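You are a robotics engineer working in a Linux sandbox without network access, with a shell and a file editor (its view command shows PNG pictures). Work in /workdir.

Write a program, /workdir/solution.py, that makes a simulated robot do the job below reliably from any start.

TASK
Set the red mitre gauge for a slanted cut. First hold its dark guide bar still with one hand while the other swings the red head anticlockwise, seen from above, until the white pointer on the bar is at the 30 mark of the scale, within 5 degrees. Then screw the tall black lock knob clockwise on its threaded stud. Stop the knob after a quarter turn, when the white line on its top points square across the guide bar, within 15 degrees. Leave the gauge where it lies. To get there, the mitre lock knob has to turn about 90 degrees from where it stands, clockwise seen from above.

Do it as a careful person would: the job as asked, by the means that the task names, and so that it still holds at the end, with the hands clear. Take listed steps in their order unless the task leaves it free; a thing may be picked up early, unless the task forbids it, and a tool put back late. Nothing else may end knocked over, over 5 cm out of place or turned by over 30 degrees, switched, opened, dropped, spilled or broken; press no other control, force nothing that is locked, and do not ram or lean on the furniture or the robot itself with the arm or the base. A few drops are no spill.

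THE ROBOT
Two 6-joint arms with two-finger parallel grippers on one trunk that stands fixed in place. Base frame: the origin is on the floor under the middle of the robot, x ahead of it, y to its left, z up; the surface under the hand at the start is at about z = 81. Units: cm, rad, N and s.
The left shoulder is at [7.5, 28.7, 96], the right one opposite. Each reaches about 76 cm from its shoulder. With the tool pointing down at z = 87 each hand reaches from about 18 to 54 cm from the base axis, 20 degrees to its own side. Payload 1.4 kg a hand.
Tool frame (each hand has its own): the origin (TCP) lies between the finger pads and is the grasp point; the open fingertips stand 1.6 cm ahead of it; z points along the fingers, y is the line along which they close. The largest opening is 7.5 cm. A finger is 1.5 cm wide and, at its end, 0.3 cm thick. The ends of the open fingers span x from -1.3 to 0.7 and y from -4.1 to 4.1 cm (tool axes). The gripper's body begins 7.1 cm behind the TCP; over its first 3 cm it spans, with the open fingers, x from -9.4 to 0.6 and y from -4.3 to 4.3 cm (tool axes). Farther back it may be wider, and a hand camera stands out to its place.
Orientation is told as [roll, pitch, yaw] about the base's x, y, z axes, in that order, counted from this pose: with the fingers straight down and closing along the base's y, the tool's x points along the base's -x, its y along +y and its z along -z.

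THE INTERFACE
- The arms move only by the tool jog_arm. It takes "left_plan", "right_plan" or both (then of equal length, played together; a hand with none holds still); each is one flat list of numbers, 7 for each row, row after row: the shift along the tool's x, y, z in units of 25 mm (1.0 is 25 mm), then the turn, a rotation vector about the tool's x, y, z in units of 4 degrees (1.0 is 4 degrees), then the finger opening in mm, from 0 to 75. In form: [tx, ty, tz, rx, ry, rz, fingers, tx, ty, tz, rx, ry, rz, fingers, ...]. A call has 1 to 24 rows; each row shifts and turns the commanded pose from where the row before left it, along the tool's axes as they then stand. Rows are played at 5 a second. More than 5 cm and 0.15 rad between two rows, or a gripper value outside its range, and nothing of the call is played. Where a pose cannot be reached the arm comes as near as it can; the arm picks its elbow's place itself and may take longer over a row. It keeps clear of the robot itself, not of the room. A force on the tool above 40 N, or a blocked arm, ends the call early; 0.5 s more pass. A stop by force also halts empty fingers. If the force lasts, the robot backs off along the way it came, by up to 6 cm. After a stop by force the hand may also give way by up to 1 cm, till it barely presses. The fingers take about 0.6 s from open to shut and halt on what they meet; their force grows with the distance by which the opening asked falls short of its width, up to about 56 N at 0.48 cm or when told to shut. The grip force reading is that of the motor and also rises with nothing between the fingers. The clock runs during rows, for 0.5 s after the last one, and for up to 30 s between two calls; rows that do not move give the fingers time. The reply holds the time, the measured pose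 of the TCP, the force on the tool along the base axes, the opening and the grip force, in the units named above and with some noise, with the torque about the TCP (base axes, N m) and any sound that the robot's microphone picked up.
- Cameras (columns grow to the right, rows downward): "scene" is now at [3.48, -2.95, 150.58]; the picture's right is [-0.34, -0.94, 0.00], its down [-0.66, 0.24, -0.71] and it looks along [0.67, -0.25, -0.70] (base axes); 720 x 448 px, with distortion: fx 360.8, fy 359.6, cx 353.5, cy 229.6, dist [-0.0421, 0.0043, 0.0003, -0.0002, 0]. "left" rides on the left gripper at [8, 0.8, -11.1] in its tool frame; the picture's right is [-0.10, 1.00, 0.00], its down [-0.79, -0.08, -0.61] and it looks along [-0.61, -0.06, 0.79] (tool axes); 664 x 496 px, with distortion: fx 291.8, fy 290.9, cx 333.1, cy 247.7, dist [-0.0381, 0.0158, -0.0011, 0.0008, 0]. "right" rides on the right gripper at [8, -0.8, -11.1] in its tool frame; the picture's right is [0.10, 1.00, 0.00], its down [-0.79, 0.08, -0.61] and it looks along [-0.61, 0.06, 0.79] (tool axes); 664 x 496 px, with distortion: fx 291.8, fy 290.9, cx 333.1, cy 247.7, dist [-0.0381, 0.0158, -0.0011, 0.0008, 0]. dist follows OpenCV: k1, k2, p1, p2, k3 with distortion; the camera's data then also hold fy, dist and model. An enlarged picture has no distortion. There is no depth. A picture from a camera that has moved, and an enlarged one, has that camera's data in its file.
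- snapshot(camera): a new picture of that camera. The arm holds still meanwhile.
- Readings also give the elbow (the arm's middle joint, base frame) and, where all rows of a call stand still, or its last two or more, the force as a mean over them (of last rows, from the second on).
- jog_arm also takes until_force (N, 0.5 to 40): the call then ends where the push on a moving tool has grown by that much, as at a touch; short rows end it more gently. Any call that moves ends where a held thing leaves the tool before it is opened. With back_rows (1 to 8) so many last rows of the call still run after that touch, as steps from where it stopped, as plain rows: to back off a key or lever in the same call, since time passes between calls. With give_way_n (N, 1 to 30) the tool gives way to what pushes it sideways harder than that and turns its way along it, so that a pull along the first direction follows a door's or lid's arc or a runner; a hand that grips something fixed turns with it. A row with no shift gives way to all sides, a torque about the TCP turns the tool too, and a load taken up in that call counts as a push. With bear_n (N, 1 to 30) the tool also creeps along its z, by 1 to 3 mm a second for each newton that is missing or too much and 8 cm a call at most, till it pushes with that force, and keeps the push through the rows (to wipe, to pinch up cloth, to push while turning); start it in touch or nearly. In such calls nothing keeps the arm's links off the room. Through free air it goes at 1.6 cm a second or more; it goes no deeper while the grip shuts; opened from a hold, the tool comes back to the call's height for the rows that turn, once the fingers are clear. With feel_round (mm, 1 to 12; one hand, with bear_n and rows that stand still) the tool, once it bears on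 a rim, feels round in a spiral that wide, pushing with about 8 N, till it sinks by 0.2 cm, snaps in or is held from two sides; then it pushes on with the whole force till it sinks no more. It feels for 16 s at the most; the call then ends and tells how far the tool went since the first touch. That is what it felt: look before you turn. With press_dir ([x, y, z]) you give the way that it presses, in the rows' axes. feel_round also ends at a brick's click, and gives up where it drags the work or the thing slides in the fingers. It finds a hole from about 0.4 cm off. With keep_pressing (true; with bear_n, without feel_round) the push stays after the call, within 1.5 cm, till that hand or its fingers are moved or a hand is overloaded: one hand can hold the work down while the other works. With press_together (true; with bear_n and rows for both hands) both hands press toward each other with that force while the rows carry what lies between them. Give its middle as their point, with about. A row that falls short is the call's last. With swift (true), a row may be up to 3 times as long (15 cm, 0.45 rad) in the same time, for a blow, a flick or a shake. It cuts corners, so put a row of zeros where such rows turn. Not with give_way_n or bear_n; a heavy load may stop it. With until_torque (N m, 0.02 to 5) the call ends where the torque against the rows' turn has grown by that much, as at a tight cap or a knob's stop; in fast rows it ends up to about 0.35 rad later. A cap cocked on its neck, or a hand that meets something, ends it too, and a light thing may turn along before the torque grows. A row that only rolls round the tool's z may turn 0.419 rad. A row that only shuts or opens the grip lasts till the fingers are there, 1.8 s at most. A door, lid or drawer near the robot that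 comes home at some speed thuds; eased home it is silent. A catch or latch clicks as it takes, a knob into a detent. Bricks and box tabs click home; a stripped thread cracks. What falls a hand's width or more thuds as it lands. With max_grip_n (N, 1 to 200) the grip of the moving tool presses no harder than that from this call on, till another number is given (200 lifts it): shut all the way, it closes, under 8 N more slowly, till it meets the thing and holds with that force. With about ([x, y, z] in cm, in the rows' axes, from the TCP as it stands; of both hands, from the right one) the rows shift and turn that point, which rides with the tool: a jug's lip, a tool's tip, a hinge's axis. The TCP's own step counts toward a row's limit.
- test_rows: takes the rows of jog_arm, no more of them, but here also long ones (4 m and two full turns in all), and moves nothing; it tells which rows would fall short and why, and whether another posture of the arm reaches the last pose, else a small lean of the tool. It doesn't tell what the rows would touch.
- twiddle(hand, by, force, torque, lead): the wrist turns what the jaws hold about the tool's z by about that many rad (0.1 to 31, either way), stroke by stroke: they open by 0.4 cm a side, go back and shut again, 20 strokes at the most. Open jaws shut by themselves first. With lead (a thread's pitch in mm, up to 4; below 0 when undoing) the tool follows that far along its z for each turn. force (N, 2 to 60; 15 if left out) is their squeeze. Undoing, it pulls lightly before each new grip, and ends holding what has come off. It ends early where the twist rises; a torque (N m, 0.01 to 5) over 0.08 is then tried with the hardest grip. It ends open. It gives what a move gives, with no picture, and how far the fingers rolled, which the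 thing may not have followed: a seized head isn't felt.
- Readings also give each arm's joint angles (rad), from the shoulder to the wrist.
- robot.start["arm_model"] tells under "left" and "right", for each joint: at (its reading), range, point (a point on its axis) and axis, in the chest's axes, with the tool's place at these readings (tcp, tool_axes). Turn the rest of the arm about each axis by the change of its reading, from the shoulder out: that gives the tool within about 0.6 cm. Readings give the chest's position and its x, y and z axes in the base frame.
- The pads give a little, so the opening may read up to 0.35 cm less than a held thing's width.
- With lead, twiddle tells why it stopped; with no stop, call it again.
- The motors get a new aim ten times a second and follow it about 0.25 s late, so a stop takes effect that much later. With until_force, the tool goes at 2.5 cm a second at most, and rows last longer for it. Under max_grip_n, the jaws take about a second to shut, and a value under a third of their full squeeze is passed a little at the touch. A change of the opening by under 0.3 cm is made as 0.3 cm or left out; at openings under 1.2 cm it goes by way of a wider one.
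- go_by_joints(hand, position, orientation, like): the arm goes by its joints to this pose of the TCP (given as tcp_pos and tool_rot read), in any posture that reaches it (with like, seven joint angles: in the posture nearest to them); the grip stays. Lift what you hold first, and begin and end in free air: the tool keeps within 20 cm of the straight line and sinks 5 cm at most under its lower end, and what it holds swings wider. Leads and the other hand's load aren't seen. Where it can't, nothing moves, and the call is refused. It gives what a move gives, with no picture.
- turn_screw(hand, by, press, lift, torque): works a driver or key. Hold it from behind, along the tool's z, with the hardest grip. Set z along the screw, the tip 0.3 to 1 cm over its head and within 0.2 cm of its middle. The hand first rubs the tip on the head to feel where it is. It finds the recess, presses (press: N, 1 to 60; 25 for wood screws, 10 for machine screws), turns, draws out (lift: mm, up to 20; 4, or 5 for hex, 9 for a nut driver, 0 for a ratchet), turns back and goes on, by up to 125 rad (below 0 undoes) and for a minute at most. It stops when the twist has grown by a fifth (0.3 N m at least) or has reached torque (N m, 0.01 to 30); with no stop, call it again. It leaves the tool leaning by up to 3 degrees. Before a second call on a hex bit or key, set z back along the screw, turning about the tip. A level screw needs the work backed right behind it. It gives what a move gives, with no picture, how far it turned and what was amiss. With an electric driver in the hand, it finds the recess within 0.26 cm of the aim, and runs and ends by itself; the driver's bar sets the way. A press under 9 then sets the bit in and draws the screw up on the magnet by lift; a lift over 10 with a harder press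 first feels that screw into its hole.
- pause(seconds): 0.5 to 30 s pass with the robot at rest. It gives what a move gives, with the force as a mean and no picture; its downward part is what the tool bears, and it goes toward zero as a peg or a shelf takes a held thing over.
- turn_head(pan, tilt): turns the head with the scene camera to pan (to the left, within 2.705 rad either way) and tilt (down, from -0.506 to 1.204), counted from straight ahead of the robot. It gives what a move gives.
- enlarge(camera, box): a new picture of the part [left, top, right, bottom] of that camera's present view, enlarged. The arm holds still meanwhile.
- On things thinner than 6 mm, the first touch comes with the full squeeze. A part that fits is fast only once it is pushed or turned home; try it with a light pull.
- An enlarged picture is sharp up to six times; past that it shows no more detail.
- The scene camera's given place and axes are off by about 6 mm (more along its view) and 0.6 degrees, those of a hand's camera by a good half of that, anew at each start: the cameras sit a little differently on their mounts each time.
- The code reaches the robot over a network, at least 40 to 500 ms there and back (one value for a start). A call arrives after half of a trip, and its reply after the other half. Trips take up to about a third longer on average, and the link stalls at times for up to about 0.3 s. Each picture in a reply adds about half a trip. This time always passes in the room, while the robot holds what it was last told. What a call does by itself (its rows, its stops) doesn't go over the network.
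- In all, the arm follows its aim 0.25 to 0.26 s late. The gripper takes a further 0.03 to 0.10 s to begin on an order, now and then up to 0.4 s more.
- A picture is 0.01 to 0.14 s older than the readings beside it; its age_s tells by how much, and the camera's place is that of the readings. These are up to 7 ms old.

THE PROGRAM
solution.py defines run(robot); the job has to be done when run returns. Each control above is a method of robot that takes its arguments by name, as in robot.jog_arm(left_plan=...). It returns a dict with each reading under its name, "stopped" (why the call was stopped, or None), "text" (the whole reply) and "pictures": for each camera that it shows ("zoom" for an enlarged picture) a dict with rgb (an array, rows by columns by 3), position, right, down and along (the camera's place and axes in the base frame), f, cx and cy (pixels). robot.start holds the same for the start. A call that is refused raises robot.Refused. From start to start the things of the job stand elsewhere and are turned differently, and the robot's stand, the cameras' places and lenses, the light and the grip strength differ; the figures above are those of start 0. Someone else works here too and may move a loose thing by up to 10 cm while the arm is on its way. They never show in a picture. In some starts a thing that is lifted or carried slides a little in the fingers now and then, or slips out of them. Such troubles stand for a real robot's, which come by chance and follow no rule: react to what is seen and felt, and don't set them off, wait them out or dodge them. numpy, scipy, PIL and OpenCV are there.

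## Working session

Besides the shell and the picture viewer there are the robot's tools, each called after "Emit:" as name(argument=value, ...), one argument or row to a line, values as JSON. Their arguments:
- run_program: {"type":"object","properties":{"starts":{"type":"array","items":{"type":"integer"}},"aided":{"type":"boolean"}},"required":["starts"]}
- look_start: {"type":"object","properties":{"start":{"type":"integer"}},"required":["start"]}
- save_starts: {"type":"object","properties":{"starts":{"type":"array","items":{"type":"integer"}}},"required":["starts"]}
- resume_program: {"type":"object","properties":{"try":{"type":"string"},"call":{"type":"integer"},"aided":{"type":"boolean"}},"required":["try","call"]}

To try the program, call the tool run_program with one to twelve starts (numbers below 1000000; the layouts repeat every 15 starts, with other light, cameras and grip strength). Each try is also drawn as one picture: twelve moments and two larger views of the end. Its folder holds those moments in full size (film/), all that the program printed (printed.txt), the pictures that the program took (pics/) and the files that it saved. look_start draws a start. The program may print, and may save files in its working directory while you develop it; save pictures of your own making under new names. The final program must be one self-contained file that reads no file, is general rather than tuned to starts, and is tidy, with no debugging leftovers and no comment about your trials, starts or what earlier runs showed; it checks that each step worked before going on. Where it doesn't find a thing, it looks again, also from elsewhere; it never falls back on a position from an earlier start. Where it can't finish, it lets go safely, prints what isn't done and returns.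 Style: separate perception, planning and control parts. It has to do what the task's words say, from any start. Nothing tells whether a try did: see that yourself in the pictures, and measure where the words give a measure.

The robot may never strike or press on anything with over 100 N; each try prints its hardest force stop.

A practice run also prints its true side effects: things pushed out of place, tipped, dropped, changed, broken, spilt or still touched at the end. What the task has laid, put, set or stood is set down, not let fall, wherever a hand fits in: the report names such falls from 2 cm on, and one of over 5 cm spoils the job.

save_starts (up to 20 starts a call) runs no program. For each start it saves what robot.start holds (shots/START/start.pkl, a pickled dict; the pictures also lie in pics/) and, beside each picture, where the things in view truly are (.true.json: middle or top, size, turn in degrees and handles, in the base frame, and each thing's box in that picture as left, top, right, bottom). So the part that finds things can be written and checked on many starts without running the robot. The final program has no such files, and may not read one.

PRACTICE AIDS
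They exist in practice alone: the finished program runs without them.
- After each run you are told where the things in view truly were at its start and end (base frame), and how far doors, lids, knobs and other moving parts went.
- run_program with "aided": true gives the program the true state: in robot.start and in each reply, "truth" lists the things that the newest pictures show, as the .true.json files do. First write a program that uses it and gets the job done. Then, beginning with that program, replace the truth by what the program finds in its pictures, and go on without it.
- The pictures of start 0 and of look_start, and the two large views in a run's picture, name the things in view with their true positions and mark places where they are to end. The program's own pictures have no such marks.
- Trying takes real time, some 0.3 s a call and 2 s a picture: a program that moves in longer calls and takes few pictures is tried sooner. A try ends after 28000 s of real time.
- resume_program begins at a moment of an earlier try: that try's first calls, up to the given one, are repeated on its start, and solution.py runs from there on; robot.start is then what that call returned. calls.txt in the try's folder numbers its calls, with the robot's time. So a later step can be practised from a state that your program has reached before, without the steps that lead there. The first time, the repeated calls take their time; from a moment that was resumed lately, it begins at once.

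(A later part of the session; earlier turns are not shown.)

```bash
cd /workdir && ls && wc -l src/* dev/* && cat src/a_geometry.py
```

```text
build.sh
dev
pics
runs
shots
solution.py
src
start0
    314 src/a_geometry.py
    369 src/b_perception.py
    226 src/c_planning.py
    350 src/d_control.py
   7397 dev/a.png
   7275 dev/b.png
     36 dev/ba.py
    145 dev/cal_out.pkl
     32 dev/common.py
     12 dev/crop.py
     63 dev/exp1.py
     19 dev/exp2.py
     26 dev/exp3.py
     28 dev/exp_cal.py
     23 dev/handgrid.py
     46 dev/kin.py
     15 dev/log.py
      2 dev/sum.sh
     23 dev/t1.py
      9 dev/t10.py
     12 dev/t2.py
     29 dev/t3.py
     25 dev/t4.py
     19 dev/t5.py
     44 dev/t6.py
     11 dev/t7.py
     17 dev/t8.py
     11 dev/t9.py
     10 dev/tools_list.py
  16588 total
"""Set a mitre gauge to 30 degrees and screw its lock knob a quarter turn.

Parts: geometry (the gauge and the arms), perception, planning, control, and run().
Lengths are in cm and angles in rad. A pose is a 4 x 4 matrix in the base frame.
"""
from dataclasses import dataclass, replace
from itertools import product

import cv2
import numpy as np
from scipy.spatial import KDTree
from scipy.spatial.distance import cdist
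from scipy.spatial.transform import Rotation

# ======================================================================================
# Geometry
# ======================================================================================

DEG = np.pi / 180
UP = np.array([0.0, 0.0, 1.0])
HANDS = ("left", "right")
FINGERS_DOWN = np.diag([-1.0, 1.0, -1.0])
BENCH_Z = 81.0


def other(hand):
    return "right" if hand == "left" else "left"


def turn(axis, angle):
    """The rotation matrix for an angle about a unit axis."""
    x, y, z = axis
    skew = np.array([[0, -z, y], [z, 0, -x], [-y, x, 0]])
    return np.eye(3) + np.sin(angle) * skew + (1 - np.cos(angle)) * skew @ skew


def from_rotvec(vector):
    angle = np.linalg.norm(vector)
    return turn(np.asarray(vector) / angle, angle) if angle > 1e-12 else np.eye(3)


def to_rotvec(matrix):
    return Rotation.from_matrix(matrix).as_rotvec()


def pose_of(rotation=None, position=(0.0, 0.0, 0.0)):
    pose = np.eye(4)
    if rotation is not None:
        pose[:3, :3] = rotation
    pose[:3, 3] = position
    return pose


def about(centre, rotation):
    """The motion that turns everything about a point."""
    return pose_of(rotation, centre - rotation @ centre)


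def shifted(pose, shift):
    return pose_of(pose[:3, :3], pose[:3, 3] + shift)


def place(pose, points):
    return np.asarray(points, float) @ pose[:3, :3].T + pose[:3, 3]


def wrap(angle):
    return (angle + np.pi) % (2 * np.pi) - np.pi


def unit(vectors):
    return vectors / np.maximum(np.linalg.norm(vectors, axis=-1, keepdims=True), 1e-9)


def cross(a, b):
    return np.array([a[1] * b[2] - a[2] * b[1], a[2] * b[0] - a[0] * b[2], a[0] * b[1] - a[1] * b[0]])


def angle_about(axis, a, b):
    """The turn about a unit axis that brings a round to b."""
    return np.arctan2(axis @ cross(a, b), a @ b - (a @ axis) * (b @ axis))


# ---- The gauge. Its frame lies on the bench under the pivot, x along the bar's long end.

BENCH, RED, METAL, BAR, BLACK, WHITE = range(6)
BAR_WIDTH, BAR_HEIGHT, BAR_ENDS = 1.9, 0.9, (-14.0, 16.0)
DISC_RADIUS, DISC_TOP = 9.0, 1.7
UPRIGHT_BACK, UPRIGHT_TOP = -0.5, 5.5
FENCE_BACK, FENCE_FRONT, FENCE_TOP = 0.8, 2.6, 5.8
KNOB_AT, KNOB_RADIUS, KNOB_WIDTH, KNOB_TOP = np.array([-5.5, 0.0, 0.0]), 1.47, 2.7, 9.0


class Prism:
    """An upright convex solid on the bar, the head or the knob."""

    def __init__(self, part, outline, low, high, colour, side_colour=None):
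        self.part, self.low, self.high = part, low, high
        self.outline = np.array(outline, float)
        sides = np.roll(self.outline, -1, 0) - self.outline
        outward = unit(np.c_[sides[:, 1], -sides[:, 0]])
        self.normals = np.vstack([UP, -UP, np.c_[outward, np.zeros(len(outward))]])
        self.offsets = np.r_[high, -low, (outward * self.outline).sum(1)]
        side_colour = colour if side_colour is None else side_colour
        self.colours = np.array([colour] + [side_colour] * (len(outward) + 1))

    def edges(self):
        for a, b in zip(self.outline, np.roll(self.outline, -1, 0)):
            yield np.r_[a, self.high], np.r_[b, self.high]
            yield np.r_[a, self.low], np.r_[b, self.low]
            if self.high - self.low > 2:
                yield np.r_[a, self.low], np.r_[a, self.high]


def rectangle(x0, x1, y0, y1):
    return [(x0, y0), (x1, y0), (x1, y1), (x0, y1)]


def arc(radius, first, last, count):
    angles = np.linspace(first, last, count) * DEG
    return radius * np.c_[np.cos(angles), np.sin(angles)]


SOLIDS = [
    Prism("bar", rectangle(*BAR_ENDS, -BAR_WIDTH / 2, BAR_WIDTH / 2), 0, BAR_HEIGHT, BAR, BLACK),
    Prism("bar", rectangle(-14.0, -12.2, -3, 3), 0, 0.25, METAL, BENCH),
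    Prism("head", arc(DISC_RADIUS, 90, 270, 25), 1.0, DISC_TOP, RED),
    Prism("head", rectangle(UPRIGHT_BACK, FENCE_BACK, -9, 9), 1.0, UPRIGHT_TOP, RED),
    Prism("head", rectangle(FENCE_BACK, FENCE_FRONT, -20, 16.7), 1.0, FENCE_TOP, METAL),
    Prism("head", rectangle(FENCE_BACK, FENCE_FRONT, 16.7, 20.3), 1.0, FENCE_TOP, BLACK),
    Prism("knob", arc(KNOB_RADIUS, 0, 315, 8), 6.2, KNOB_TOP - 0.3, BLACK),
    Prism("knob", arc(0.8, 0, 315, 8), 1.9, 6.2, BLACK),
    Prism("knob", arc(1.1, 0, 315, 8), DISC_TOP, 1.9, METAL),
]
FENCE_KNOBS = [Prism("head", rectangle(-2.8, UPRIGHT_BACK, y - 1.1, y + 1.1), 2.7, 4.9, BLACK)
               for y in (-3.6, 3.6)]
WHITE_LINES = [("head", np.r_[a, DISC_TOP], np.r_[b, DISC_TOP])
               for a, b in zip(arc(8.25, 135, 225, 7), arc(8.85, 135, 225, 7))]
WHITE_LINES += [("bar", np.array([-10.4, 0, BAR_HEIGHT]), np.array([-9.5, 0, BAR_HEIGHT])),
                ("knob", np.array([-1.15, 0, KNOB_TOP]), np.array([-0.1, 0, KNOB_TOP]))]


@dataclass(frozen=True)
class Gauge:
    """The bar's pose, the head's swing (anticlockwise) and the knob's turn (clockwise)."""
    pose: np.ndarray
    swing: float = 0.0
    screw: float = 0.0

    def frame(self, part):
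        if part == "head":
            return self.pose @ pose_of(turn(UP, self.swing))
        if part == "knob":
            return self.pose @ pose_of(turn(UP, -self.screw), KNOB_AT)
        return self.pose

    @property
    def pivot(self):
        return self.pose[:3, 3]

    @property
    def yaw(self):
        return np.arctan2(self.pose[1, 0], self.pose[0, 0])

    def moved(self, motion):
        return replace(self, pose=motion @ self.pose)

    def distance(self, points):
        """How far each point is from the gauge, a little short near corners."""
        nearest = np.full(len(points), np.inf)
        for solid in SOLIDS + FENCE_KNOBS:
            local = place(np.linalg.inv(self.frame(solid.part)), points)
            beyond = local @ solid.normals.T - solid.offsets
            upward, sideways = beyond[:, :2].max(1), beyond[:, 2:].max(1)
            corner = (upward > 0) & (sideways > 0)
            gap = np.where(corner, np.hypot(upward, sideways), np.maximum(upward, sideways))
            nearest = np.minimum(nearest, gap)
        return nearest


# ---- The arms, with spheres (x, y, z, radius) for their bulk.

TIP_AHEAD = 1.6
FULL_OPENING = 7.5


def finger_spheres():
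    """One finger in the tool frame, its pad on the plane y = 0."""
    spheres = []
    for z, radius, back in [(1.3, 0.3, -0.7), (0.6, 0.35, -1.3), (-0.2, 0.45, -1.9),
                            (-1.1, 0.6, -2.7), (-2.2, 0.85, -3.8), (-3.5, 1.3, -5.8),
                            (-5.2, 1.7, -9.5)]:
        count = int(np.ceil((0.7 - back - 2 * radius) / (1.3 * radius))) + 1
        spheres += [(x, radius, z, radius) for x in np.linspace(0.7 - radius, back + radius, count)]
    return np.array(spheres)


FINGER = finger_spheres()
GRIPPER_BODY = np.array(
    [(x, y, -7.8, 2.0) for x in (-7.6, -4.4, -1.2) for y in (-2.9, 0, 2.9)]
    + [(-4.4, 0, z, 3.2) for z in (-11, -14, -17)])
CAMERA_BODY = np.array([(x, 0, -13, 1.0) for x in (0, 2, 4, 6)] + [(8.8, 0, -12.2, 2.2)])


def hand_spheres(tool, opening, camera=True):
    finger = FINGER + [0, opening / 2, 0, 0]
    local = np.vstack([finger, finger * [1, -1, 1, 1], GRIPPER_BODY] + [CAMERA_BODY] * camera)
    return np.c_[place(tool, local[:, :3]), local[:, 3]]


class Arm:
    """The kinematics of one arm, from the model that the robot gives."""
    MOVING = [0, 1, 3, 4, 5, 6]

    def __init__(self, start, hand):
        model = start["arm_model"][hand]
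        chest = pose_of(np.array(start["chest axes"]).T, start["chest position"])
        self.home = np.array(model["at"])[self.MOVING]
        self.limits = np.array(model["range"])[self.MOVING]
        self.points = place(chest, model["point"])[self.MOVING]
        self.axes = unit((np.array(model["axis"]) @ chest[:3, :3].T)[self.MOVING])
        tool_axes = Rotation.from_matrix(np.array(model["tool_axes"]).T).as_matrix()
        self.tool = chest @ pose_of(tool_axes, model["tcp"])
        self.bent = angle_about(self.axes[2], *np.diff(self.points[1:4], axis=0))

    def forward(self, joints):
        """The tool's pose, and a point and the axis of each joint."""
        rotation, shift = np.eye(3), np.zeros(3)
        points, axes = np.empty((6, 3)), np.empty((6, 3))
        for k in range(6):
            points[k], axes[k] = rotation @ self.points[k] + shift, rotation @ self.axes[k]
            rotation = rotation @ turn(self.axes[k], joints[k] - self.home[k])
            shift = points[k] - rotation @ self.points[k]
        return pose_of(rotation, shift) @ self.tool, points, axes

    def inverse(self, goal):
        """The joint angles that reach a pose, in their ranges or not, or None. The first joint
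        swings the plane that the next three pitch in; the last two axes cross at the wrist."""
        base, shoulder, elbow, hinge = self.points[:4]
        swing_axis, pitch_axis, _, _, swivel_axis, roll_axis = self.axes
        wrist = self.points[5] + roll_axis * (roll_axis @ (self.points[4] - self.points[5]))
        motion = goal @ np.linalg.inv(self.tool)
        swing = angle_about(swing_axis, wrist - base, place(motion, wrist) - base)
        motion = about(base, turn(swing_axis, -swing)) @ motion
        pointing = motion[:3, :3] @ roll_axis
        at_home = angle_about(swivel_axis, pitch_axis, roll_axis)
        swivel = np.sign(at_home) * np.arccos(np.clip(pitch_axis @ pointing, -1, 1)) - at_home
        pitch = angle_about(pitch_axis, turn(swivel_axis, swivel) @ roll_axis, pointing)
        left_over = (turn(pitch_axis, pitch) @ turn(swivel_axis, swivel)).T @ motion[:3, :3]
        roll = angle_about(roll_axis, swivel_axis, left_over @ swivel_axis)
        span = place(motion, wrist) - turn(pitch_axis, pitch) @ (wrist - hinge) - shoulder
        upper, fore = elbow - shoulder, hinge - elbow
        cosine = ((span @ span - upper @ upper - fore @ fore)
                  / (2 * np.linalg.norm(upper) * np.linalg.norm(fore)))
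        if abs(cosine) > 0.999:
            return None
        bend = np.sign(self.bent) * np.arccos(cosine) - self.bent
        lift = angle_about(pitch_axis, upper + turn(pitch_axis, bend) @ fore, span)
        return wrap(self.home + [swing, lift, bend, pitch - lift - bend, swivel, roll])

    def slack(self, joints):
        """How far the joint nearest to its end is from it. A nearly straight elbow counts too."""
        bent = abs(self.bent + joints[2] - self.home[2])
        return min((joints - self.limits[:, 0]).min(), (self.limits[:, 1] - joints).min(), bent - 0.4)

    def link_spheres(self, joints):
        _, points, axes = self.forward(joints)
        shoulder, elbow, wrist, swivel = points[1:5]
        motor = swivel + 2.5 * unit(swivel - points[5] - axes[5] * (axes[5] @ (swivel - points[5])))
        centres = np.vstack([np.linspace(shoulder, elbow, 5), np.linspace(elbow, wrist, 6)[1:],
                             swivel, motor])
        return np.c_[centres, [4.5] * 4 + [6.5, 6.5, 5.5, 4.5, 4.5, 4.5, 3.8, 3.8]]


class TrueArm:
    """An arm with what is known of its errors: an offset on each joint's reading and a shift,
    kept by a Kalman filter that the hand's camera feeds."""

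    def __init__(self, start, hand):
        self.model = Arm(start, hand)
        self.offsets, self.shift = np.zeros(6), np.zeros(3)
        self.covariance = np.diag(np.r_[np.array([1.2, 2, 3, 4, 3, 4]) * DEG, 1, 1, 1] ** 2)
        self.last_seen = self.model.home

    def tool(self, joints):
        return shifted(self.model.forward(joints + self.offsets)[0], self.shift)

    def reach(self, goal, slack=0.0):
        """The joint readings at which the tool truly has this pose, or None."""
        joints = self.model.inverse(shifted(goal, -self.shift))
        if joints is None or self.model.slack(joints - self.offsets) < slack:
            return None
        return joints - self.offsets

    def spheres(self, joints, opening):
        links = self.model.link_spheres(joints + self.offsets) + np.r_[self.shift, 0]
        return np.vstack([hand_spheres(self.tool(joints), opening), links])

    def learn(self, joints, seen, noise):
        """Take in a pose at which the tool was seen, with the covariance of that sighting."""
        travel = min(np.linalg.norm(joints - self.last_seen), 1.5)
        self.covariance += np.diag(np.r_[[0.15 * DEG + 0.5 * DEG * travel] * 6,
                                         [0.15 + 0.15 * travel] * 3] ** 2)
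        self.last_seen = joints
        tool, points, axes = self.model.forward(joints + self.offsets)
        slope = np.block([[np.cross(axes, tool[:3, 3] - points).T, np.eye(3)],
                          [axes.T, np.zeros((3, 3))]])
        miss = np.r_[seen[:3, 3] - tool[:3, 3] - self.shift, to_rotvec(seen[:3, :3] @ tool[:3, :3].T)]
        gain = self.covariance @ slope.T @ np.linalg.inv(slope @ self.covariance @ slope.T + noise)
        change = gain @ miss
        self.offsets, self.shift = self.offsets + change[:6], self.shift + change[6:]
        self.covariance = (np.eye(9) - gain @ slope) @ self.covariance
```

```bash
cd /workdir && cat src/c_planning.py
```

```text
# ======================================================================================
# Planning
# ======================================================================================

HOVER = 8.0          # how far back from its place on the gauge a hand starts and ends
ARM_GAP = 2.5        # the least room between the two arms
JOINT_SLACK = 0.1    # the least way that a joint keeps from its ends
PUSH_RADIUS = 7.7    # how far from the pivot the head is pushed
STAND_OFF = 1.4      # how far behind the head the pushing fingers come down
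PITCHES = np.arange(-3, 9) * 0.15


@dataclass(frozen=True)
class Setting:
    """An angle of the gauge that has to be set, and in how many strokes that may be done."""
    part: str
    angle: str
    goal: float
    tolerance: float
    strokes: tuple

    def error(self, gauge):
        return wrap(self.goal - getattr(gauge, self.angle))

    def is_met(self, gauge):
        return abs(self.error(gauge)) < 0.9 * self.tolerance


SETTINGS = [Setting("head", "swing", 30 * DEG, 5 * DEG, (1, 2)),
            Setting("knob", "screw", 90 * DEG, 15 * DEG, (1, 2, 3))]


@dataclass(frozen=True, eq=False)
class Grasp:
    """A hand's place on a part of the gauge and its way there, told in that part's frame."""
    part: str
    pose: np.ndarray
    stand_off: np.ndarray
    way_out: np.ndarray
    opening: float
    cost: float

    def on(self, gauge):
        return gauge.frame(self.part) @ self.pose

    def off(self, gauge, back):
        return gauge.frame(self.part) @ shifted(self.pose, self.stand_off + back * self.way_out)

    def way(self, gauge, first, last):
        return [self.off(gauge, back) for back in np.linspace(first, last, 4)[1:]]

    def is_like(self, grasp):
        return self.part == grasp.part and np.linalg.norm(self.pose[:3, :3] - grasp.pose[:3, :3]) < 0.45


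def tool_over(spot, rotation, opening):
    """The pose that has the fingers' pads over a spot and their lowest point level with it."""
    fingers = hand_spheres(pose_of(rotation), opening)[:2 * len(FINGER)]
    x, y, _ = rotation @ [0, 0, TIP_AHEAD - 0.8]
    return pose_of(rotation, np.subtract(spot, [x, y, (fingers[:, 2] - fingers[:, 3]).min()]))


def pinches(part, spot, yaws, leans, opening, width):
    """Pinches may pitch freely about the line that they close along, but lean little across it."""
    for yaw, lean, pitch in product(yaws, leans, PITCHES):
        upright = turn(UP, yaw) @ turn([1, 0, 0], lean)
        pose = tool_over(spot, upright @ turn([0, 1, 0], -pitch) @ FINGERS_DOWN, width)
        for slant in (0, pitch) if pitch > 0.4 else (0,):
            way_out = upright @ turn([0, 1, 0], -slant) @ UP
            yield Grasp(part, pose, np.zeros(3), way_out, opening, pitch ** 2 + 25 * lean ** 2 + 0.2 * slant)


def pushes(side):
    """Shut fingers against the back of the head's red upright, near one of its ends."""
    for yaw, lean, pitch in product(np.arange(0, 360, 20) * DEG, (-0.4, -0.2, 0, 0.2, 0.4), PITCHES[1:-1]):
        rotation = turn(UP, yaw) @ turn([1, 0, 0], lean) @ turn([0, 1, 0], -pitch) @ FINGERS_DOWN
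        pose = tool_over((0, PUSH_RADIUS * side, 3.2), rotation, 0)
        x, y, z, radius = hand_spheres(pose, 0)[:2 * len(FINGER)].T
        above = np.maximum(z - UPRIGHT_TOP, 0)
        forward = np.where(above < radius, x + np.sqrt(np.maximum(radius ** 2 - above ** 2, 0)), -np.inf)
        touching = forward > forward.max() - 0.25
        pose[:2, 3] += UPRIGHT_BACK - forward.max(), PUSH_RADIUS * side - y[touching].mean()
        overhang = max(-rotation[0, 2], 0)
        if overhang < 0.65:
            for slant in (0, 1) if pitch > 0.4 else (0,):
                yield Grasp("head", pose, np.array([-STAND_OFF, 0, 0]), -rotation[:, 2] if slant else UP, 0.0,
                            pitch ** 2 + 2 * lean ** 2 + 3 * overhang ** 2 + 0.1 * slant)


def grasps_on(part, anticlockwise=True):
    if part == "head":
        return list(pushes(-1 if anticlockwise else 1))
    if part == "knob":
        flats = (22.5 + 45 * np.arange(8)) * DEG
        return list(pinches(part, (0, 0, 6.7), flats, (-0.1, 0, 0.1), 5.4, KNOB_WIDTH))
    return [grasp for x in (14.3, 12.5, 10.5)
            for grasp in pinches(part, (x, 0, 0), (0, np.pi), np.arange(-3, 4) * 0.1, 4.6, BAR_WIDTH)]


def room_between(spheres, others):
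    return (cdist(spheres[:, :3], others[:, :3]) - spheres[:, 3:] - others[:, 3]).min()


def between(start, end, share):
    return replace(start, swing=start.swing + share * (end.swing - start.swing),
                   screw=start.screw + share * (end.screw - start.screw))


@dataclass(frozen=True, eq=False)
class Job:
    """One hand's share of a step: its grasp, and the room that it takes up."""
    hand: str
    grasp: Grasp
    spheres: np.ndarray
    cost: float


class Planner:
    """Finds grasps, places to look from and paths, clear of the bench and what is on it."""

    def __init__(self, arms, clutter, failed):
        self.arms, self.failed = arms, failed
        self.clutter = KDTree(np.vstack([clutter, [0, 0, 0]]))

    def room_to_clutter(self, spheres):
        return (self.clutter.query(spheres[:, :3], distance_upper_bound=15)[0] - spheres[:, 3]).min() - 1

    def room(self, spheres, gauge, other_arm):
        return min((gauge.distance(spheres[:, :3]) - spheres[:, 3]).min(),
                   (spheres[:, 2] - spheres[:, 3]).min() - gauge.pivot[2],
                   self.room_to_clutter(spheres), room_between(spheres, other_arm))

    def job(self, hand, grasp, start, end):
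        """Check a grasp on the way in, through the stroke and on the way out. None if it won't do."""
        arm = self.arms[hand]
        ends = (start,) if grasp.part == "bar" else (start, end)
        stages = [(gauge, back) for back in (0, HOVER, HOVER / 2, 1.5) for gauge in ends]
        if grasp.part != "bar":
            stages += [(between(start, end, share), None) for share in (0.5, 1.1)]
        postures = []
        for gauge, back in stages:
            postures.append(arm.reach(grasp.on(gauge) if back is None else grasp.off(gauge, back), JOINT_SLACK))
            if postures[-1] is None:
                return None
        passed, tightest = [], np.inf
        for (gauge, back), joints in zip(stages, postures):
            spheres = arm.spheres(joints, grasp.opening)
            room = gauge.distance(spheres[:, :3]) - spheres[:, 3]
            bulk = spheres[:, 3] > 1.2
            above = spheres[bulk, 2] - spheres[bulk, 3] - gauge.pivot[2]
            tightest = min(tightest, room[bulk].min() + 0.5 * (back is None), above.min())
            if tightest < 1.0 or (back is not None and room.min() < 0.6):
                return None
            passed.append(spheres)
        tightest = min(tightest, self.room_to_clutter(np.vstack(passed)) - 1)
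        if tightest < 1.0:
            return None
        slack = min(arm.model.slack(joints) for joints in postures)
        cost = grasp.cost + 20 * max(0.35 - slack, 0) ** 2 + 0.4 * max(3 - tightest, 0) ** 2
        cost += 1.5 * sum(job.hand == hand and job.grasp.is_like(grasp) for job in self.failed)
        return Job(hand, grasp, passed[0] if grasp.part == "bar" else np.vstack(passed), cost)

    def jobs(self, hand, grasps, start, end):
        found = (self.job(hand, grasp, start, end) for grasp in grasps)
        return sorted(filter(None, found), key=lambda job: job.cost)

    def step(self, setting, start):
        """The best next stroke for a setting: the state of the gauge after it, the job of the
        hand that holds the bar, and the job of the hand that turns. All None if there is none."""
        best, least = (None, None, None), np.inf
        grasps = grasps_on(setting.part, setting.error(start) > 0)
        holds = {hand: self.jobs(hand, grasps_on("bar"), start, start) for hand in HANDS}
        for strokes, holder in product(setting.strokes, HANDS):
            toll = 2.0 * (strokes - 1)
            if toll >= least or not holds[holder]:
                continue
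            end = replace(start, **{setting.angle: getattr(start, setting.angle) + setting.error(start) / strokes})
            for hold, work in product(holds[holder], self.jobs(other(holder), grasps, start, end)):
                if toll + hold.cost + work.cost < least:
                    room = room_between(hold.spheres, work.spheres)
                    cost = toll + hold.cost + work.cost + 0.15 * max(6 - room, 0) ** 2
                    if room > ARM_GAP and cost < least:
                        best, least = (end, hold, work), cost
        return best

    def lookout(self, job, gauge, mount, other_arm):
        """Joint angles near a job's start from which the hand's camera sees much of the gauge."""
        arm, hover = self.arms[job.hand], job.grasp.off(gauge, HOVER)
        points = OUTLINE.placed(gauge, np.arange(len(OUTLINE.points)))
        points = points[np.linalg.norm(points - gauge.pivot, axis=1) < 14]
        best, best_worth = None, -np.inf
        for tilt, *shift in product((0, 0.3, 0.6), range(-12, 13, 4), range(-12, 13, 4), (0, 4, 8)):
            pose = shifted(hover @ pose_of(turn([0, 1, 0], tilt)), shift)
            camera = pose @ mount
            x, y, z = place(np.linalg.inv(camera), points).T
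            in_picture = (z > 6) & (np.abs(x) < 1.05 * z) & (np.abs(y) < 0.8 * z)
            past_fingers = (y < 0) | (np.abs(x) > 0.75 * z)
            steepness = np.clip(unit(camera[:3, 3] - points)[:, 2] / 0.7, 0, 1)
            worth = (in_picture * past_fingers * steepness).mean() - 0.02 * np.linalg.norm(shift) - 0.3 * tilt
            joints = arm.reach(pose, JOINT_SLACK) if worth > best_worth else None
            if joints is not None and self.room(arm.spheres(joints, FULL_OPENING), gauge, other_arm) > 4:
                best, best_worth = joints, worth
        return arm.reach(hover) if best is None else best

    def path(self, hand, start, goal, opening, gauge, other_arm):
        """Joint angles that lead from start to goal with room all round, or None."""
        arm = self.arms[hand]

        def room_at(joints):
            return self.room(arm.spheres(joints, opening), gauge, other_arm)

        def is_clear(a, b):
            count = int(np.abs(b - a).max() / 0.05) + 2
            return all(room_at(joints) > min(4, room_a - 0.3 + 3 * np.abs(joints - start).max(),
                                             room_b - 0.3 + 3 * np.abs(joints - goal).max())
                       for joints in np.linspace(a, b, count))

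        room_a, room_b = room_at(start), room_at(goal)
        if is_clear(start, goal):
            return [goal]
        draw = np.random.default_rng(0)
        vias = start + draw.uniform(0, 1, (400, 6)) * (goal - start) + draw.normal(0, 0.25, (400, 6))
        for via in sorted(vias, key=lambda q: np.linalg.norm(q - start) + np.linalg.norm(goal - q)):
            if arm.model.slack(via) > JOINT_SLACK and room_at(via) > 4 and is_clear(via, goal) and is_clear(start, via):
                return [via, goal]
        return None
```

```bash
cd /workdir && cat src/d_control.py dev/log.py dev/sum.sh
```

```text
# ======================================================================================
# Control
# ======================================================================================

class Setback(Exception):
    """A step did not go as planned, and may be tried again."""


class Unfinished(Exception):
    """The job cannot go on."""


class Rig:
    """The robot with its newest readings, and moves in terms of where the tools truly are."""
    FAST, SLOW = (2.5, 0.1), (0.5, 0.05)   # cm and rad in one row

    def __init__(self, robot):
        self.robot, self.readings = robot, robot.start
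        self.arms = {hand: TrueArm(robot.start, hand) for hand in HANDS}
        self.aims = {hand: self.read_pose(hand) for hand in HANDS}
        self.trims = {hand: np.zeros(6) for hand in HANDS}
        self.grips = dict.fromkeys(HANDS, FULL_OPENING)
        self.mounts = {hand: np.linalg.inv(self.read_pose(hand)) @ camera_pose(robot.start["pictures"][hand])
                       for hand in HANDS}

    def read_pose(self, hand):
        rotation = Rotation.from_euler("xyz", self.readings[hand + "_tool_rot"]).as_matrix()
        return pose_of(rotation @ FINGERS_DOWN, self.readings[hand + "_tcp_pos"])

    def joints(self, hand):
        read = np.array(self.readings[hand + "_joint angles"])[Arm.MOVING]
        solved = self.arms[hand].model.inverse(self.read_pose(hand))
        return solved if solved is not None and np.abs(solved - read).max() < 0.1 else read

    def tool(self, hand):
        return self.arms[hand].tool(self.joints(hand))

    def gap(self, hand):
        return self.readings[hand + "_finger_gap"]

    def spheres(self, hand):
        return self.arms[hand].spheres(self.joints(hand), self.gap(hand))

    def picture(self, camera):
        return self.robot.snapshot(camera=camera)["pictures"][camera]

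    def rows(self, hand, aims):
        plan = []
        for before, aim in zip([self.aims[hand], *aims], aims):
            step = np.linalg.inv(before) @ aim
            plan += [*(step[:3, 3] / 2.5), *(to_rotvec(step[:3, :3]) / (4 * DEG)), 10 * self.grips[hand]]
        return {hand + "_plan": [round(float(number), 5) for number in plan]}

    def play(self, hand, aims, **options):
        """Send poses, in terms of the readings, as rows."""
        for first in range(0, len(aims), 24):
            batch = aims[first:first + 24]
            self.readings = self.robot.jog_arm(**self.rows(hand, batch), **options)
            self.aims[hand] = batch[-1]
            short = self.readings.get(f"{hand} hand out of reach, approached as far as the arm can")
            if self.readings["stopped"] or short:
                self.aims[hand] = self.read_pose(hand)
                raise Setback(f"the {hand} arm stopped: {self.readings['stopped'] or short}")

    def follow(self, hand, waypoints, pace):
        """Go through joint angles, evenly in the joints and within the pace."""
        model = self.arms[hand].model
        joints = model.inverse(self.aims[hand])
        joints = self.joints(hand) if joints is None else joints
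        aims = []
        for goal in np.array(waypoints) + self.trims[hand]:
            poses = [model.forward(q)[0] for q in np.linspace(joints, goal, 9)]
            steps = [np.linalg.inv(a) @ b for a, b in zip(poses, poses[1:])]
            longest = max(max(np.linalg.norm(step[:3, 3]) / pace[0],
                              np.linalg.norm(to_rotvec(step[:3, :3])) / pace[1]) for step in steps)
            count = max(1, int(np.ceil(8 * longest)))
            aims += [model.forward(q)[0] for q in np.linspace(joints, goal, count + 1)[1:]]
            joints = goal
        self.play(hand, aims)

    def move(self, hand, poses, pace):
        """Bring the tool through true poses."""
        waypoints = [self.arms[hand].reach(pose) for pose in poses]
        if any(joints is None for joints in waypoints):
            raise Setback(f"the {hand} arm cannot reach its place")
        self.follow(hand, waypoints, pace)

    def settle(self, hand, poses, pace):
        """Move, then aim past the last pose by as much as the soft joints trail it."""
        self.move(hand, poses, pace)
        for _ in range(3):
            miss = np.linalg.inv(poses[-1]) @ self.tool(hand)
            if np.linalg.norm(miss[:3, 3]) < 0.2 and np.linalg.norm(to_rotvec(miss[:3, :3])) < 1.5 * DEG:
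                return
            trim = self.trims[hand] + 0.8 * (self.arms[hand].reach(poses[-1]) - self.joints(hand))
            self.trims[hand] = trim.clip(-0.04, 0.04)
            self.move(hand, poses[-1:], self.SLOW)

    def set_grip(self, hand, opening, force=200):
        self.grips[hand] = opening
        self.play(hand, [self.aims[hand]] * 4, max_grip_n=force)
        return self.gap(hand)


class Worker:
    """Does the job step by step, and keeps what is known of the gauge."""
    HEAD_POSES = [(0.0, 0.98), (-0.4, 0.9), (0.4, 0.9), (0.0, 1.2), (-0.8, 0.8), (0.8, 0.8), (0.0, 0.7)]

    def __init__(self, robot):
        self.robot, self.rig = robot, Rig(robot)
        self.gauge = self.planner = self.head_pose = None
        self.engaged = {}   # the grasp of each hand that is down at the gauge
        self.failed = []    # jobs that went wrong

    def rest_joints(self, hand):
        side = 1 if hand == "left" else -1
        rotation = turn(UP, 0.45 * side) @ turn([0, 1, 0], -0.5) @ FINGERS_DOWN
        return self.rig.arms[hand].model.inverse(pose_of(rotation, [28, 43 * side, 104]))

    def prepare(self):
        """Take the arms out of the head camera's view and check how the hand cameras sit."""
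        rig = self.rig
        for hand in HANDS:
            rig.follow(hand, [self.rest_joints(hand)], Rig.FAST)
            pictures = [self.robot.start["pictures"][hand], rig.picture(hand)]
            rig.mounts[hand] = true_mount(pictures, rig.mounts[hand])

    # ---- Looking

    def scene_view(self, picture):
        view = View(picture)
        for hand in HANDS:
            view.hide(self.rig.spheres(hand), 1.0)
        return view

    def close_view(self, overview, pivot):
        middle = overview.project(pivot + 2 * UP)
        half = 16 * overview.focal[0] / overview.depth(pivot)
        box = np.clip(np.r_[middle - half, middle + half], 0, np.tile(overview.size - 1, 2))
        return self.scene_view(self.robot.enlarge(camera="scene", box=box.tolist())["pictures"]["zoom"])

    def hand_view(self, hand):
        tool = self.rig.tool(hand)
        view = View(self.rig.picture(hand), tool @ self.rig.mounts[hand])
        view.hide(hand_spheres(tool, self.rig.gap(hand), camera=False), 0.2)
        view.hide(self.rig.spheres(other(hand)), 1.0)
        DUMP('hand', hand, self)
        return view

    def survey(self):
        """Find the gauge with the head camera and read both of its angles."""
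        for pan, tilt in self.HEAD_POSES * 2:
            if self.head_pose != (pan, tilt):
                self.robot.turn_head(pan=pan, tilt=tilt)
                self.head_pose = (pan, tilt)
            overview = self.scene_view(self.rig.picture("scene"))
            for _, pivot, heading in search_heads(overview)[:2]:
                gauge = read_gauge(self.close_view(overview, pivot), pivot, heading)
                if gauge:
                    self.gauge = gauge
                    self.planner = Planner(self.rig.arms, find_clutter(overview, gauge), self.failed)
                    return
        raise Unfinished("the gauge was not found")

    def register(self, hand, roughly=False):
        """Learn from the hand's camera where the hand truly is beside the gauge."""
        tool, view = self.rig.tool(hand), self.hand_view(hand)
        fit = locate(view, self.gauge, tool[:3, 3], roughly)
        if fit:
            seen = self.gauge.pose @ np.linalg.inv(fit.gauge.pose) @ tool
            LOG('look', hand, seen[:3, 3] - tool[:3, 3], np.degrees(to_rotvec(seen[:3, :3] @ tool[:3, :3].T)), fit.matched, round(fit.share, 2), np.sqrt(np.diag(fit.covariance))[:3])
            noise = fit.covariance[:6, :6] + np.diag([0.05] * 3 + [0.003] * 3) ** 2
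            self.rig.arms[hand].learn(self.rig.joints(hand), seen, noise)
        elif roughly or not self.is_in_place():
            raise Setback("the gauge is not where it was")

    def is_in_place(self):
        overview = View(self.rig.picture("scene"))
        fit = locate(self.close_view(overview, self.gauge.pivot), self.gauge, self.gauge.pivot, False)
        LOG('in place?', fit and (fit.gauge.pivot - self.gauge.pivot, fit.matched, fit.share))
        return fit is not None and np.linalg.norm((fit.gauge.pivot - self.gauge.pivot)[:2]) < 0.8

    def read_swings(self, expected):
        """The head's swing from each hand camera that shows it."""
        guess = replace(self.gauge, swing=expected)
        fits = [read_swing(self.hand_view(hand), guess, self.rig.tool(hand)[:3, 3]) for hand in HANDS]
        LOG('swing', np.degrees(expected).round(1), [fit and (np.degrees([fit.gauge.swing, fit.covariance[6, 6] ** 0.5]), fit.matched, round(fit.share, 2)) for fit in fits])
        return [fit.gauge.swing for fit in fits if fit]

    # ---- Moving

    def travel(self, hand, goal, opening):
        rig = self.rig
        path = None if goal is None else self.planner.path(
            hand, rig.joints(hand), goal, max(opening, rig.gap(hand)), self.gauge, rig.spheres(other(hand)))
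        if path is None:
            raise Setback(f"there is no clear way for the {hand} arm")
        rig.trims[hand], rig.grips[hand] = np.zeros(6), opening
        rig.follow(hand, path, Rig.FAST)

    def approach(self, job):
        """Bring a hand to just above its place, looking on the way."""
        rig, hand, grasp = self.rig, job.hand, job.grasp
        lookout = self.planner.lookout(job, self.gauge, rig.mounts[hand], rig.spheres(other(hand)))
        self.travel(hand, lookout, grasp.opening)
        self.register(hand, roughly=True)
        self.travel(hand, rig.arms[hand].reach(grasp.off(self.gauge, HOVER)), grasp.opening)
        self.register(hand)
        rig.move(hand, grasp.way(self.gauge, HOVER, 5), Rig.SLOW)
        self.register(hand)
        self.engaged[hand] = grasp

    def withdraw(self, hand):
        """Let go, back away from the gauge and go to rest."""
        rig, grasp = self.rig, self.engaged.pop(hand, None)
        if grasp:
            if rig.grips[hand] != grasp.opening:
                rig.set_grip(hand, grasp.opening)
            part = rig.tool(hand) @ np.linalg.inv(grasp.pose)
            poses = [part @ shifted(grasp.pose, grasp.stand_off + back * grasp.way_out)
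                     for back in np.linspace(0, HOVER, 5)]
            rig.trims[hand] = np.zeros(6)
            rig.follow(hand, [q for q in map(rig.arms[hand].reach, poses) if q is not None], Rig.SLOW)
        if np.abs(rig.joints(hand) - self.rest_joints(hand)).max() > 0.1:
            self.travel(hand, self.rest_joints(hand), rig.grips[hand])

    # ---- The steps

    def hold_bar(self, job):
        """Lower the fingertips to the bench on both sides of the bar, and grip it."""
        rig, hand, grasp = self.rig, job.hand, job.grasp
        self.approach(job)
        rig.settle(hand, grasp.way(self.gauge, 5, 2.5), Rig.SLOW)
        SHOW('arrived', hand, self)
        level, sinking = grasp.on(self.gauge)[2, 3], False
        rig.move(hand, grasp.way(self.gauge, 2.5, 1), Rig.SLOW)
        for depth in np.arange(0.4, 3.0, 0.4):
            before = rig.tool(hand)[2, 3]
            rig.move(hand, [shifted(grasp.off(self.gauge, 1), -depth * UP)], Rig.SLOW)
            height = rig.tool(hand)[2, 3]
            SHOW(f'down {depth:.1f} height {height - level:.2f}', hand, self)
            if sinking and before - height < 0.12 and height - level < 0.6:
                break
            sinking = sinking or before - height > 0.2
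        else:
            raise Setback(f"the {hand} fingers did not come down beside the bar")
        rig.move(hand, [shifted(grasp.off(self.gauge, 1), (0.3 - depth) * UP)], Rig.SLOW)
        rig.set_grip(hand, 0)
        SHOW('shut', hand, self)
        self.check_hold(hand, BAR_WIDTH, "bar")

    def check_hold(self, hand, width, name):
        if abs(self.rig.gap(hand) - width) > 0.45:
            raise Setback(f"the {hand} hand does not hold the {name}")

    def stroke(self, job, start, end):
        """Carry a hand round with its part, from one state of the gauge to another."""
        angle = abs(end.swing - start.swing) + abs(end.screw - start.screw)
        shares = np.linspace(0, 1, int(angle / (5 * DEG)) + 2)[1:]
        self.rig.move(job.hand, [job.grasp.on(between(start, end, share)) for share in shares], Rig.SLOW)

    def swing_head(self, job, hold, goal):
        """Push the head round, each time by no more than the angle that the cameras show is left."""
        way = np.sign(goal.swing - self.gauge.swing)
        self.approach(job)
        self.rig.move(job.hand, job.grasp.way(self.gauge, 5, 0), Rig.SLOW)
        SHOW('arrived', job.hand, self)
        pushed = replace(self.gauge, swing=self.gauge.swing - way * STAND_OFF / PUSH_RADIUS)
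        while way * (pushed.swing - goal.swing) < 14 * DEG:
            left = way * (goal.swing - self.gauge.swing)
            if left < 1.2 * DEG:
                return
            aim = replace(pushed, swing=pushed.swing + way * max(0.85 * left, min(left, 3 * DEG)))
            self.check_hold(hold.hand, BAR_WIDTH, "bar")
            self.stroke(job, pushed, aim)
            SHOW('pushed', job.hand, self); SHOW('      ', hold.hand, self)
            pushed = aim
            expected = way * max(way * self.gauge.swing, way * aim.swing - 3 * DEG)
            swing = max(self.read_swings(expected), key=lambda swing: way * swing, default=expected)
            self.gauge = replace(self.gauge, swing=swing)
        raise Setback("the head does not follow the push")

    def screw_knob(self, job, hold, goal):
        """Grip the knob by two flats and turn it, a little further for the give of the hand."""
        self.approach(job)
        self.rig.settle(job.hand, job.grasp.way(self.gauge, 5, 3), Rig.SLOW)
        self.rig.settle(job.hand, job.grasp.way(self.gauge, 3, 0), Rig.SLOW)
        SHOW('arrived', job.hand, self)
        self.rig.set_grip(job.hand, 0, force=30)
        SHOW('shut', job.hand, self)
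        self.check_hold(job.hand, KNOB_WIDTH, "knob")
        self.check_hold(hold.hand, BAR_WIDTH, "bar")
        further = np.sign(goal.screw - self.gauge.screw) * 4 * DEG
        self.stroke(job, self.gauge, replace(goal, screw=goal.screw + further))
        SHOW('screwed', job.hand, self); SHOW('       ', hold.hand, self)
        self.gauge = goal

    def attempt(self, setting):
        """Hold the bar, turn the part as far toward its goal as one stroke goes, and let go."""
        goal, hold, work = self.planner.step(setting, self.gauge)
        if goal is None:
            raise Unfinished(f"the hands cannot reach the bar and the {setting.part} together")
        LOG('plan', setting.part, np.degrees([goal.swing, goal.screw]), desc(hold), '|', desc(work), 'room', round(room_between(hold.spheres, work.spheres), 1))
        job = hold
        try:
            self.hold_bar(hold)
            job = work
            (self.swing_head if setting.part == "head" else self.screw_knob)(work, hold, goal)
        except Setback as setback:
            print(f"Starting the step again: {setback}.")
            self.failed.append(job)
        self.withdraw(work.hand)
        self.withdraw(hold.hand)

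    def adjust(self, setting):
        """Work on a part until the head camera shows it well within its tolerance."""
        for _ in range(10):
            if abs(setting.error(self.gauge)) < 0.55 * setting.tolerance:
                return
            self.attempt(setting)
            self.survey()
        if not setting.is_met(self.gauge):
            raise Unfinished(f"the {setting.part} did not come to its mark")

    def let_go(self):
        for hand in sorted(HANDS, key=lambda hand: hand in self.engaged and self.engaged[hand].part == "bar"):
            try:
                if self.planner:
                    self.withdraw(hand)
            except (Setback, self.robot.Refused) as trouble:
                print(f"The {hand} hand is not back at rest: {trouble}.")


def run(robot):
    worker = Worker(robot)
    try:
        worker.prepare()
        worker.survey()
        for setting in SETTINGS:
            worker.adjust(setting)
    except (Setback, Unfinished, robot.Refused) as trouble:
        print(f"Stopped: {trouble}.")
        worker.let_go()
    for setting in SETTINGS:
        if worker.gauge is None:
            print(f"Not done: the {setting.part} is not set.")
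        else:
            angle = setting.goal - setting.error(worker.gauge)
            print(f"{'Done' if setting.is_met(worker.gauge) else 'Not done'}: the {setting.part} is at "
                  f"{angle / DEG:.1f} degrees; its mark is {setting.goal / DEG:.0f}.")


import pickle
np.set_printoptions(precision=2,suppress=True,linewidth=200)
DUMPS=[]
def LOG(*a): print(*a)
def DUMP(kind,hand,w):
    r=w.rig; DUMPS.append(dict(kind=kind,hand=hand,gauge=(w.gauge.pose,w.gauge.swing,w.gauge.screw),tools={h:r.tool(h) for h in HANDS},mounts=dict(r.mounts),gaps={h:r.gap(h) for h in HANDS},spheres={h:r.spheres(h) for h in HANDS}))
    pickle.dump(DUMPS,open('dumps.pkl','wb'))
def SHOW(n,h,w):
    rig=w.rig; r=rig.readings; lag=rig.read_pose(h)[:3,3]-rig.aims[h][:3,3]; lr=np.degrees(to_rotvec(rig.read_pose(h)[:3,:3]@rig.aims[h][:3,:3].T))
    print(n,h[0],'at',(np.linalg.inv(w.gauge.pose)@rig.tool(h))[:3,3],'lag',lag,lr.round(1),'F',r[h+'_ft_force'],'T',r[h+'_wrist_torque'],'gap',r[h+'_finger_gap'],r[h+'_grip_force'],[(k,r[k]) for k in r if 'sound' in k or 'hear' in k])
def desc(j):
    R=j.grasp.pose[:3,:3]; lean=np.arcsin(R[2,1]); pitch=-np.arctan2(R[2,0],-R[2,2]); yaw=np.degrees(np.arctan2(-R[0,1],R[1,1]))
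    return f"{j.hand[0]} at{j.grasp.pose[:3,3].round(1)} yaw{yaw:.0f} p{pitch:.2f} l{lean:.2f} sl{np.arccos(j.grasp.way_out[2]):.2f} c{j.cost:.2f}"
#!/bin/sh
for d in "$@"; do echo == $d; grep "^plan\|^swing\|^Start\|^Stop\|^rej\|^in pl\|one:\|Error" $d/printed.txt | cut -c1-170 | sed 's/np.float64//g; s/array//g; s/ T \[.*gap/ gap/'; done
```

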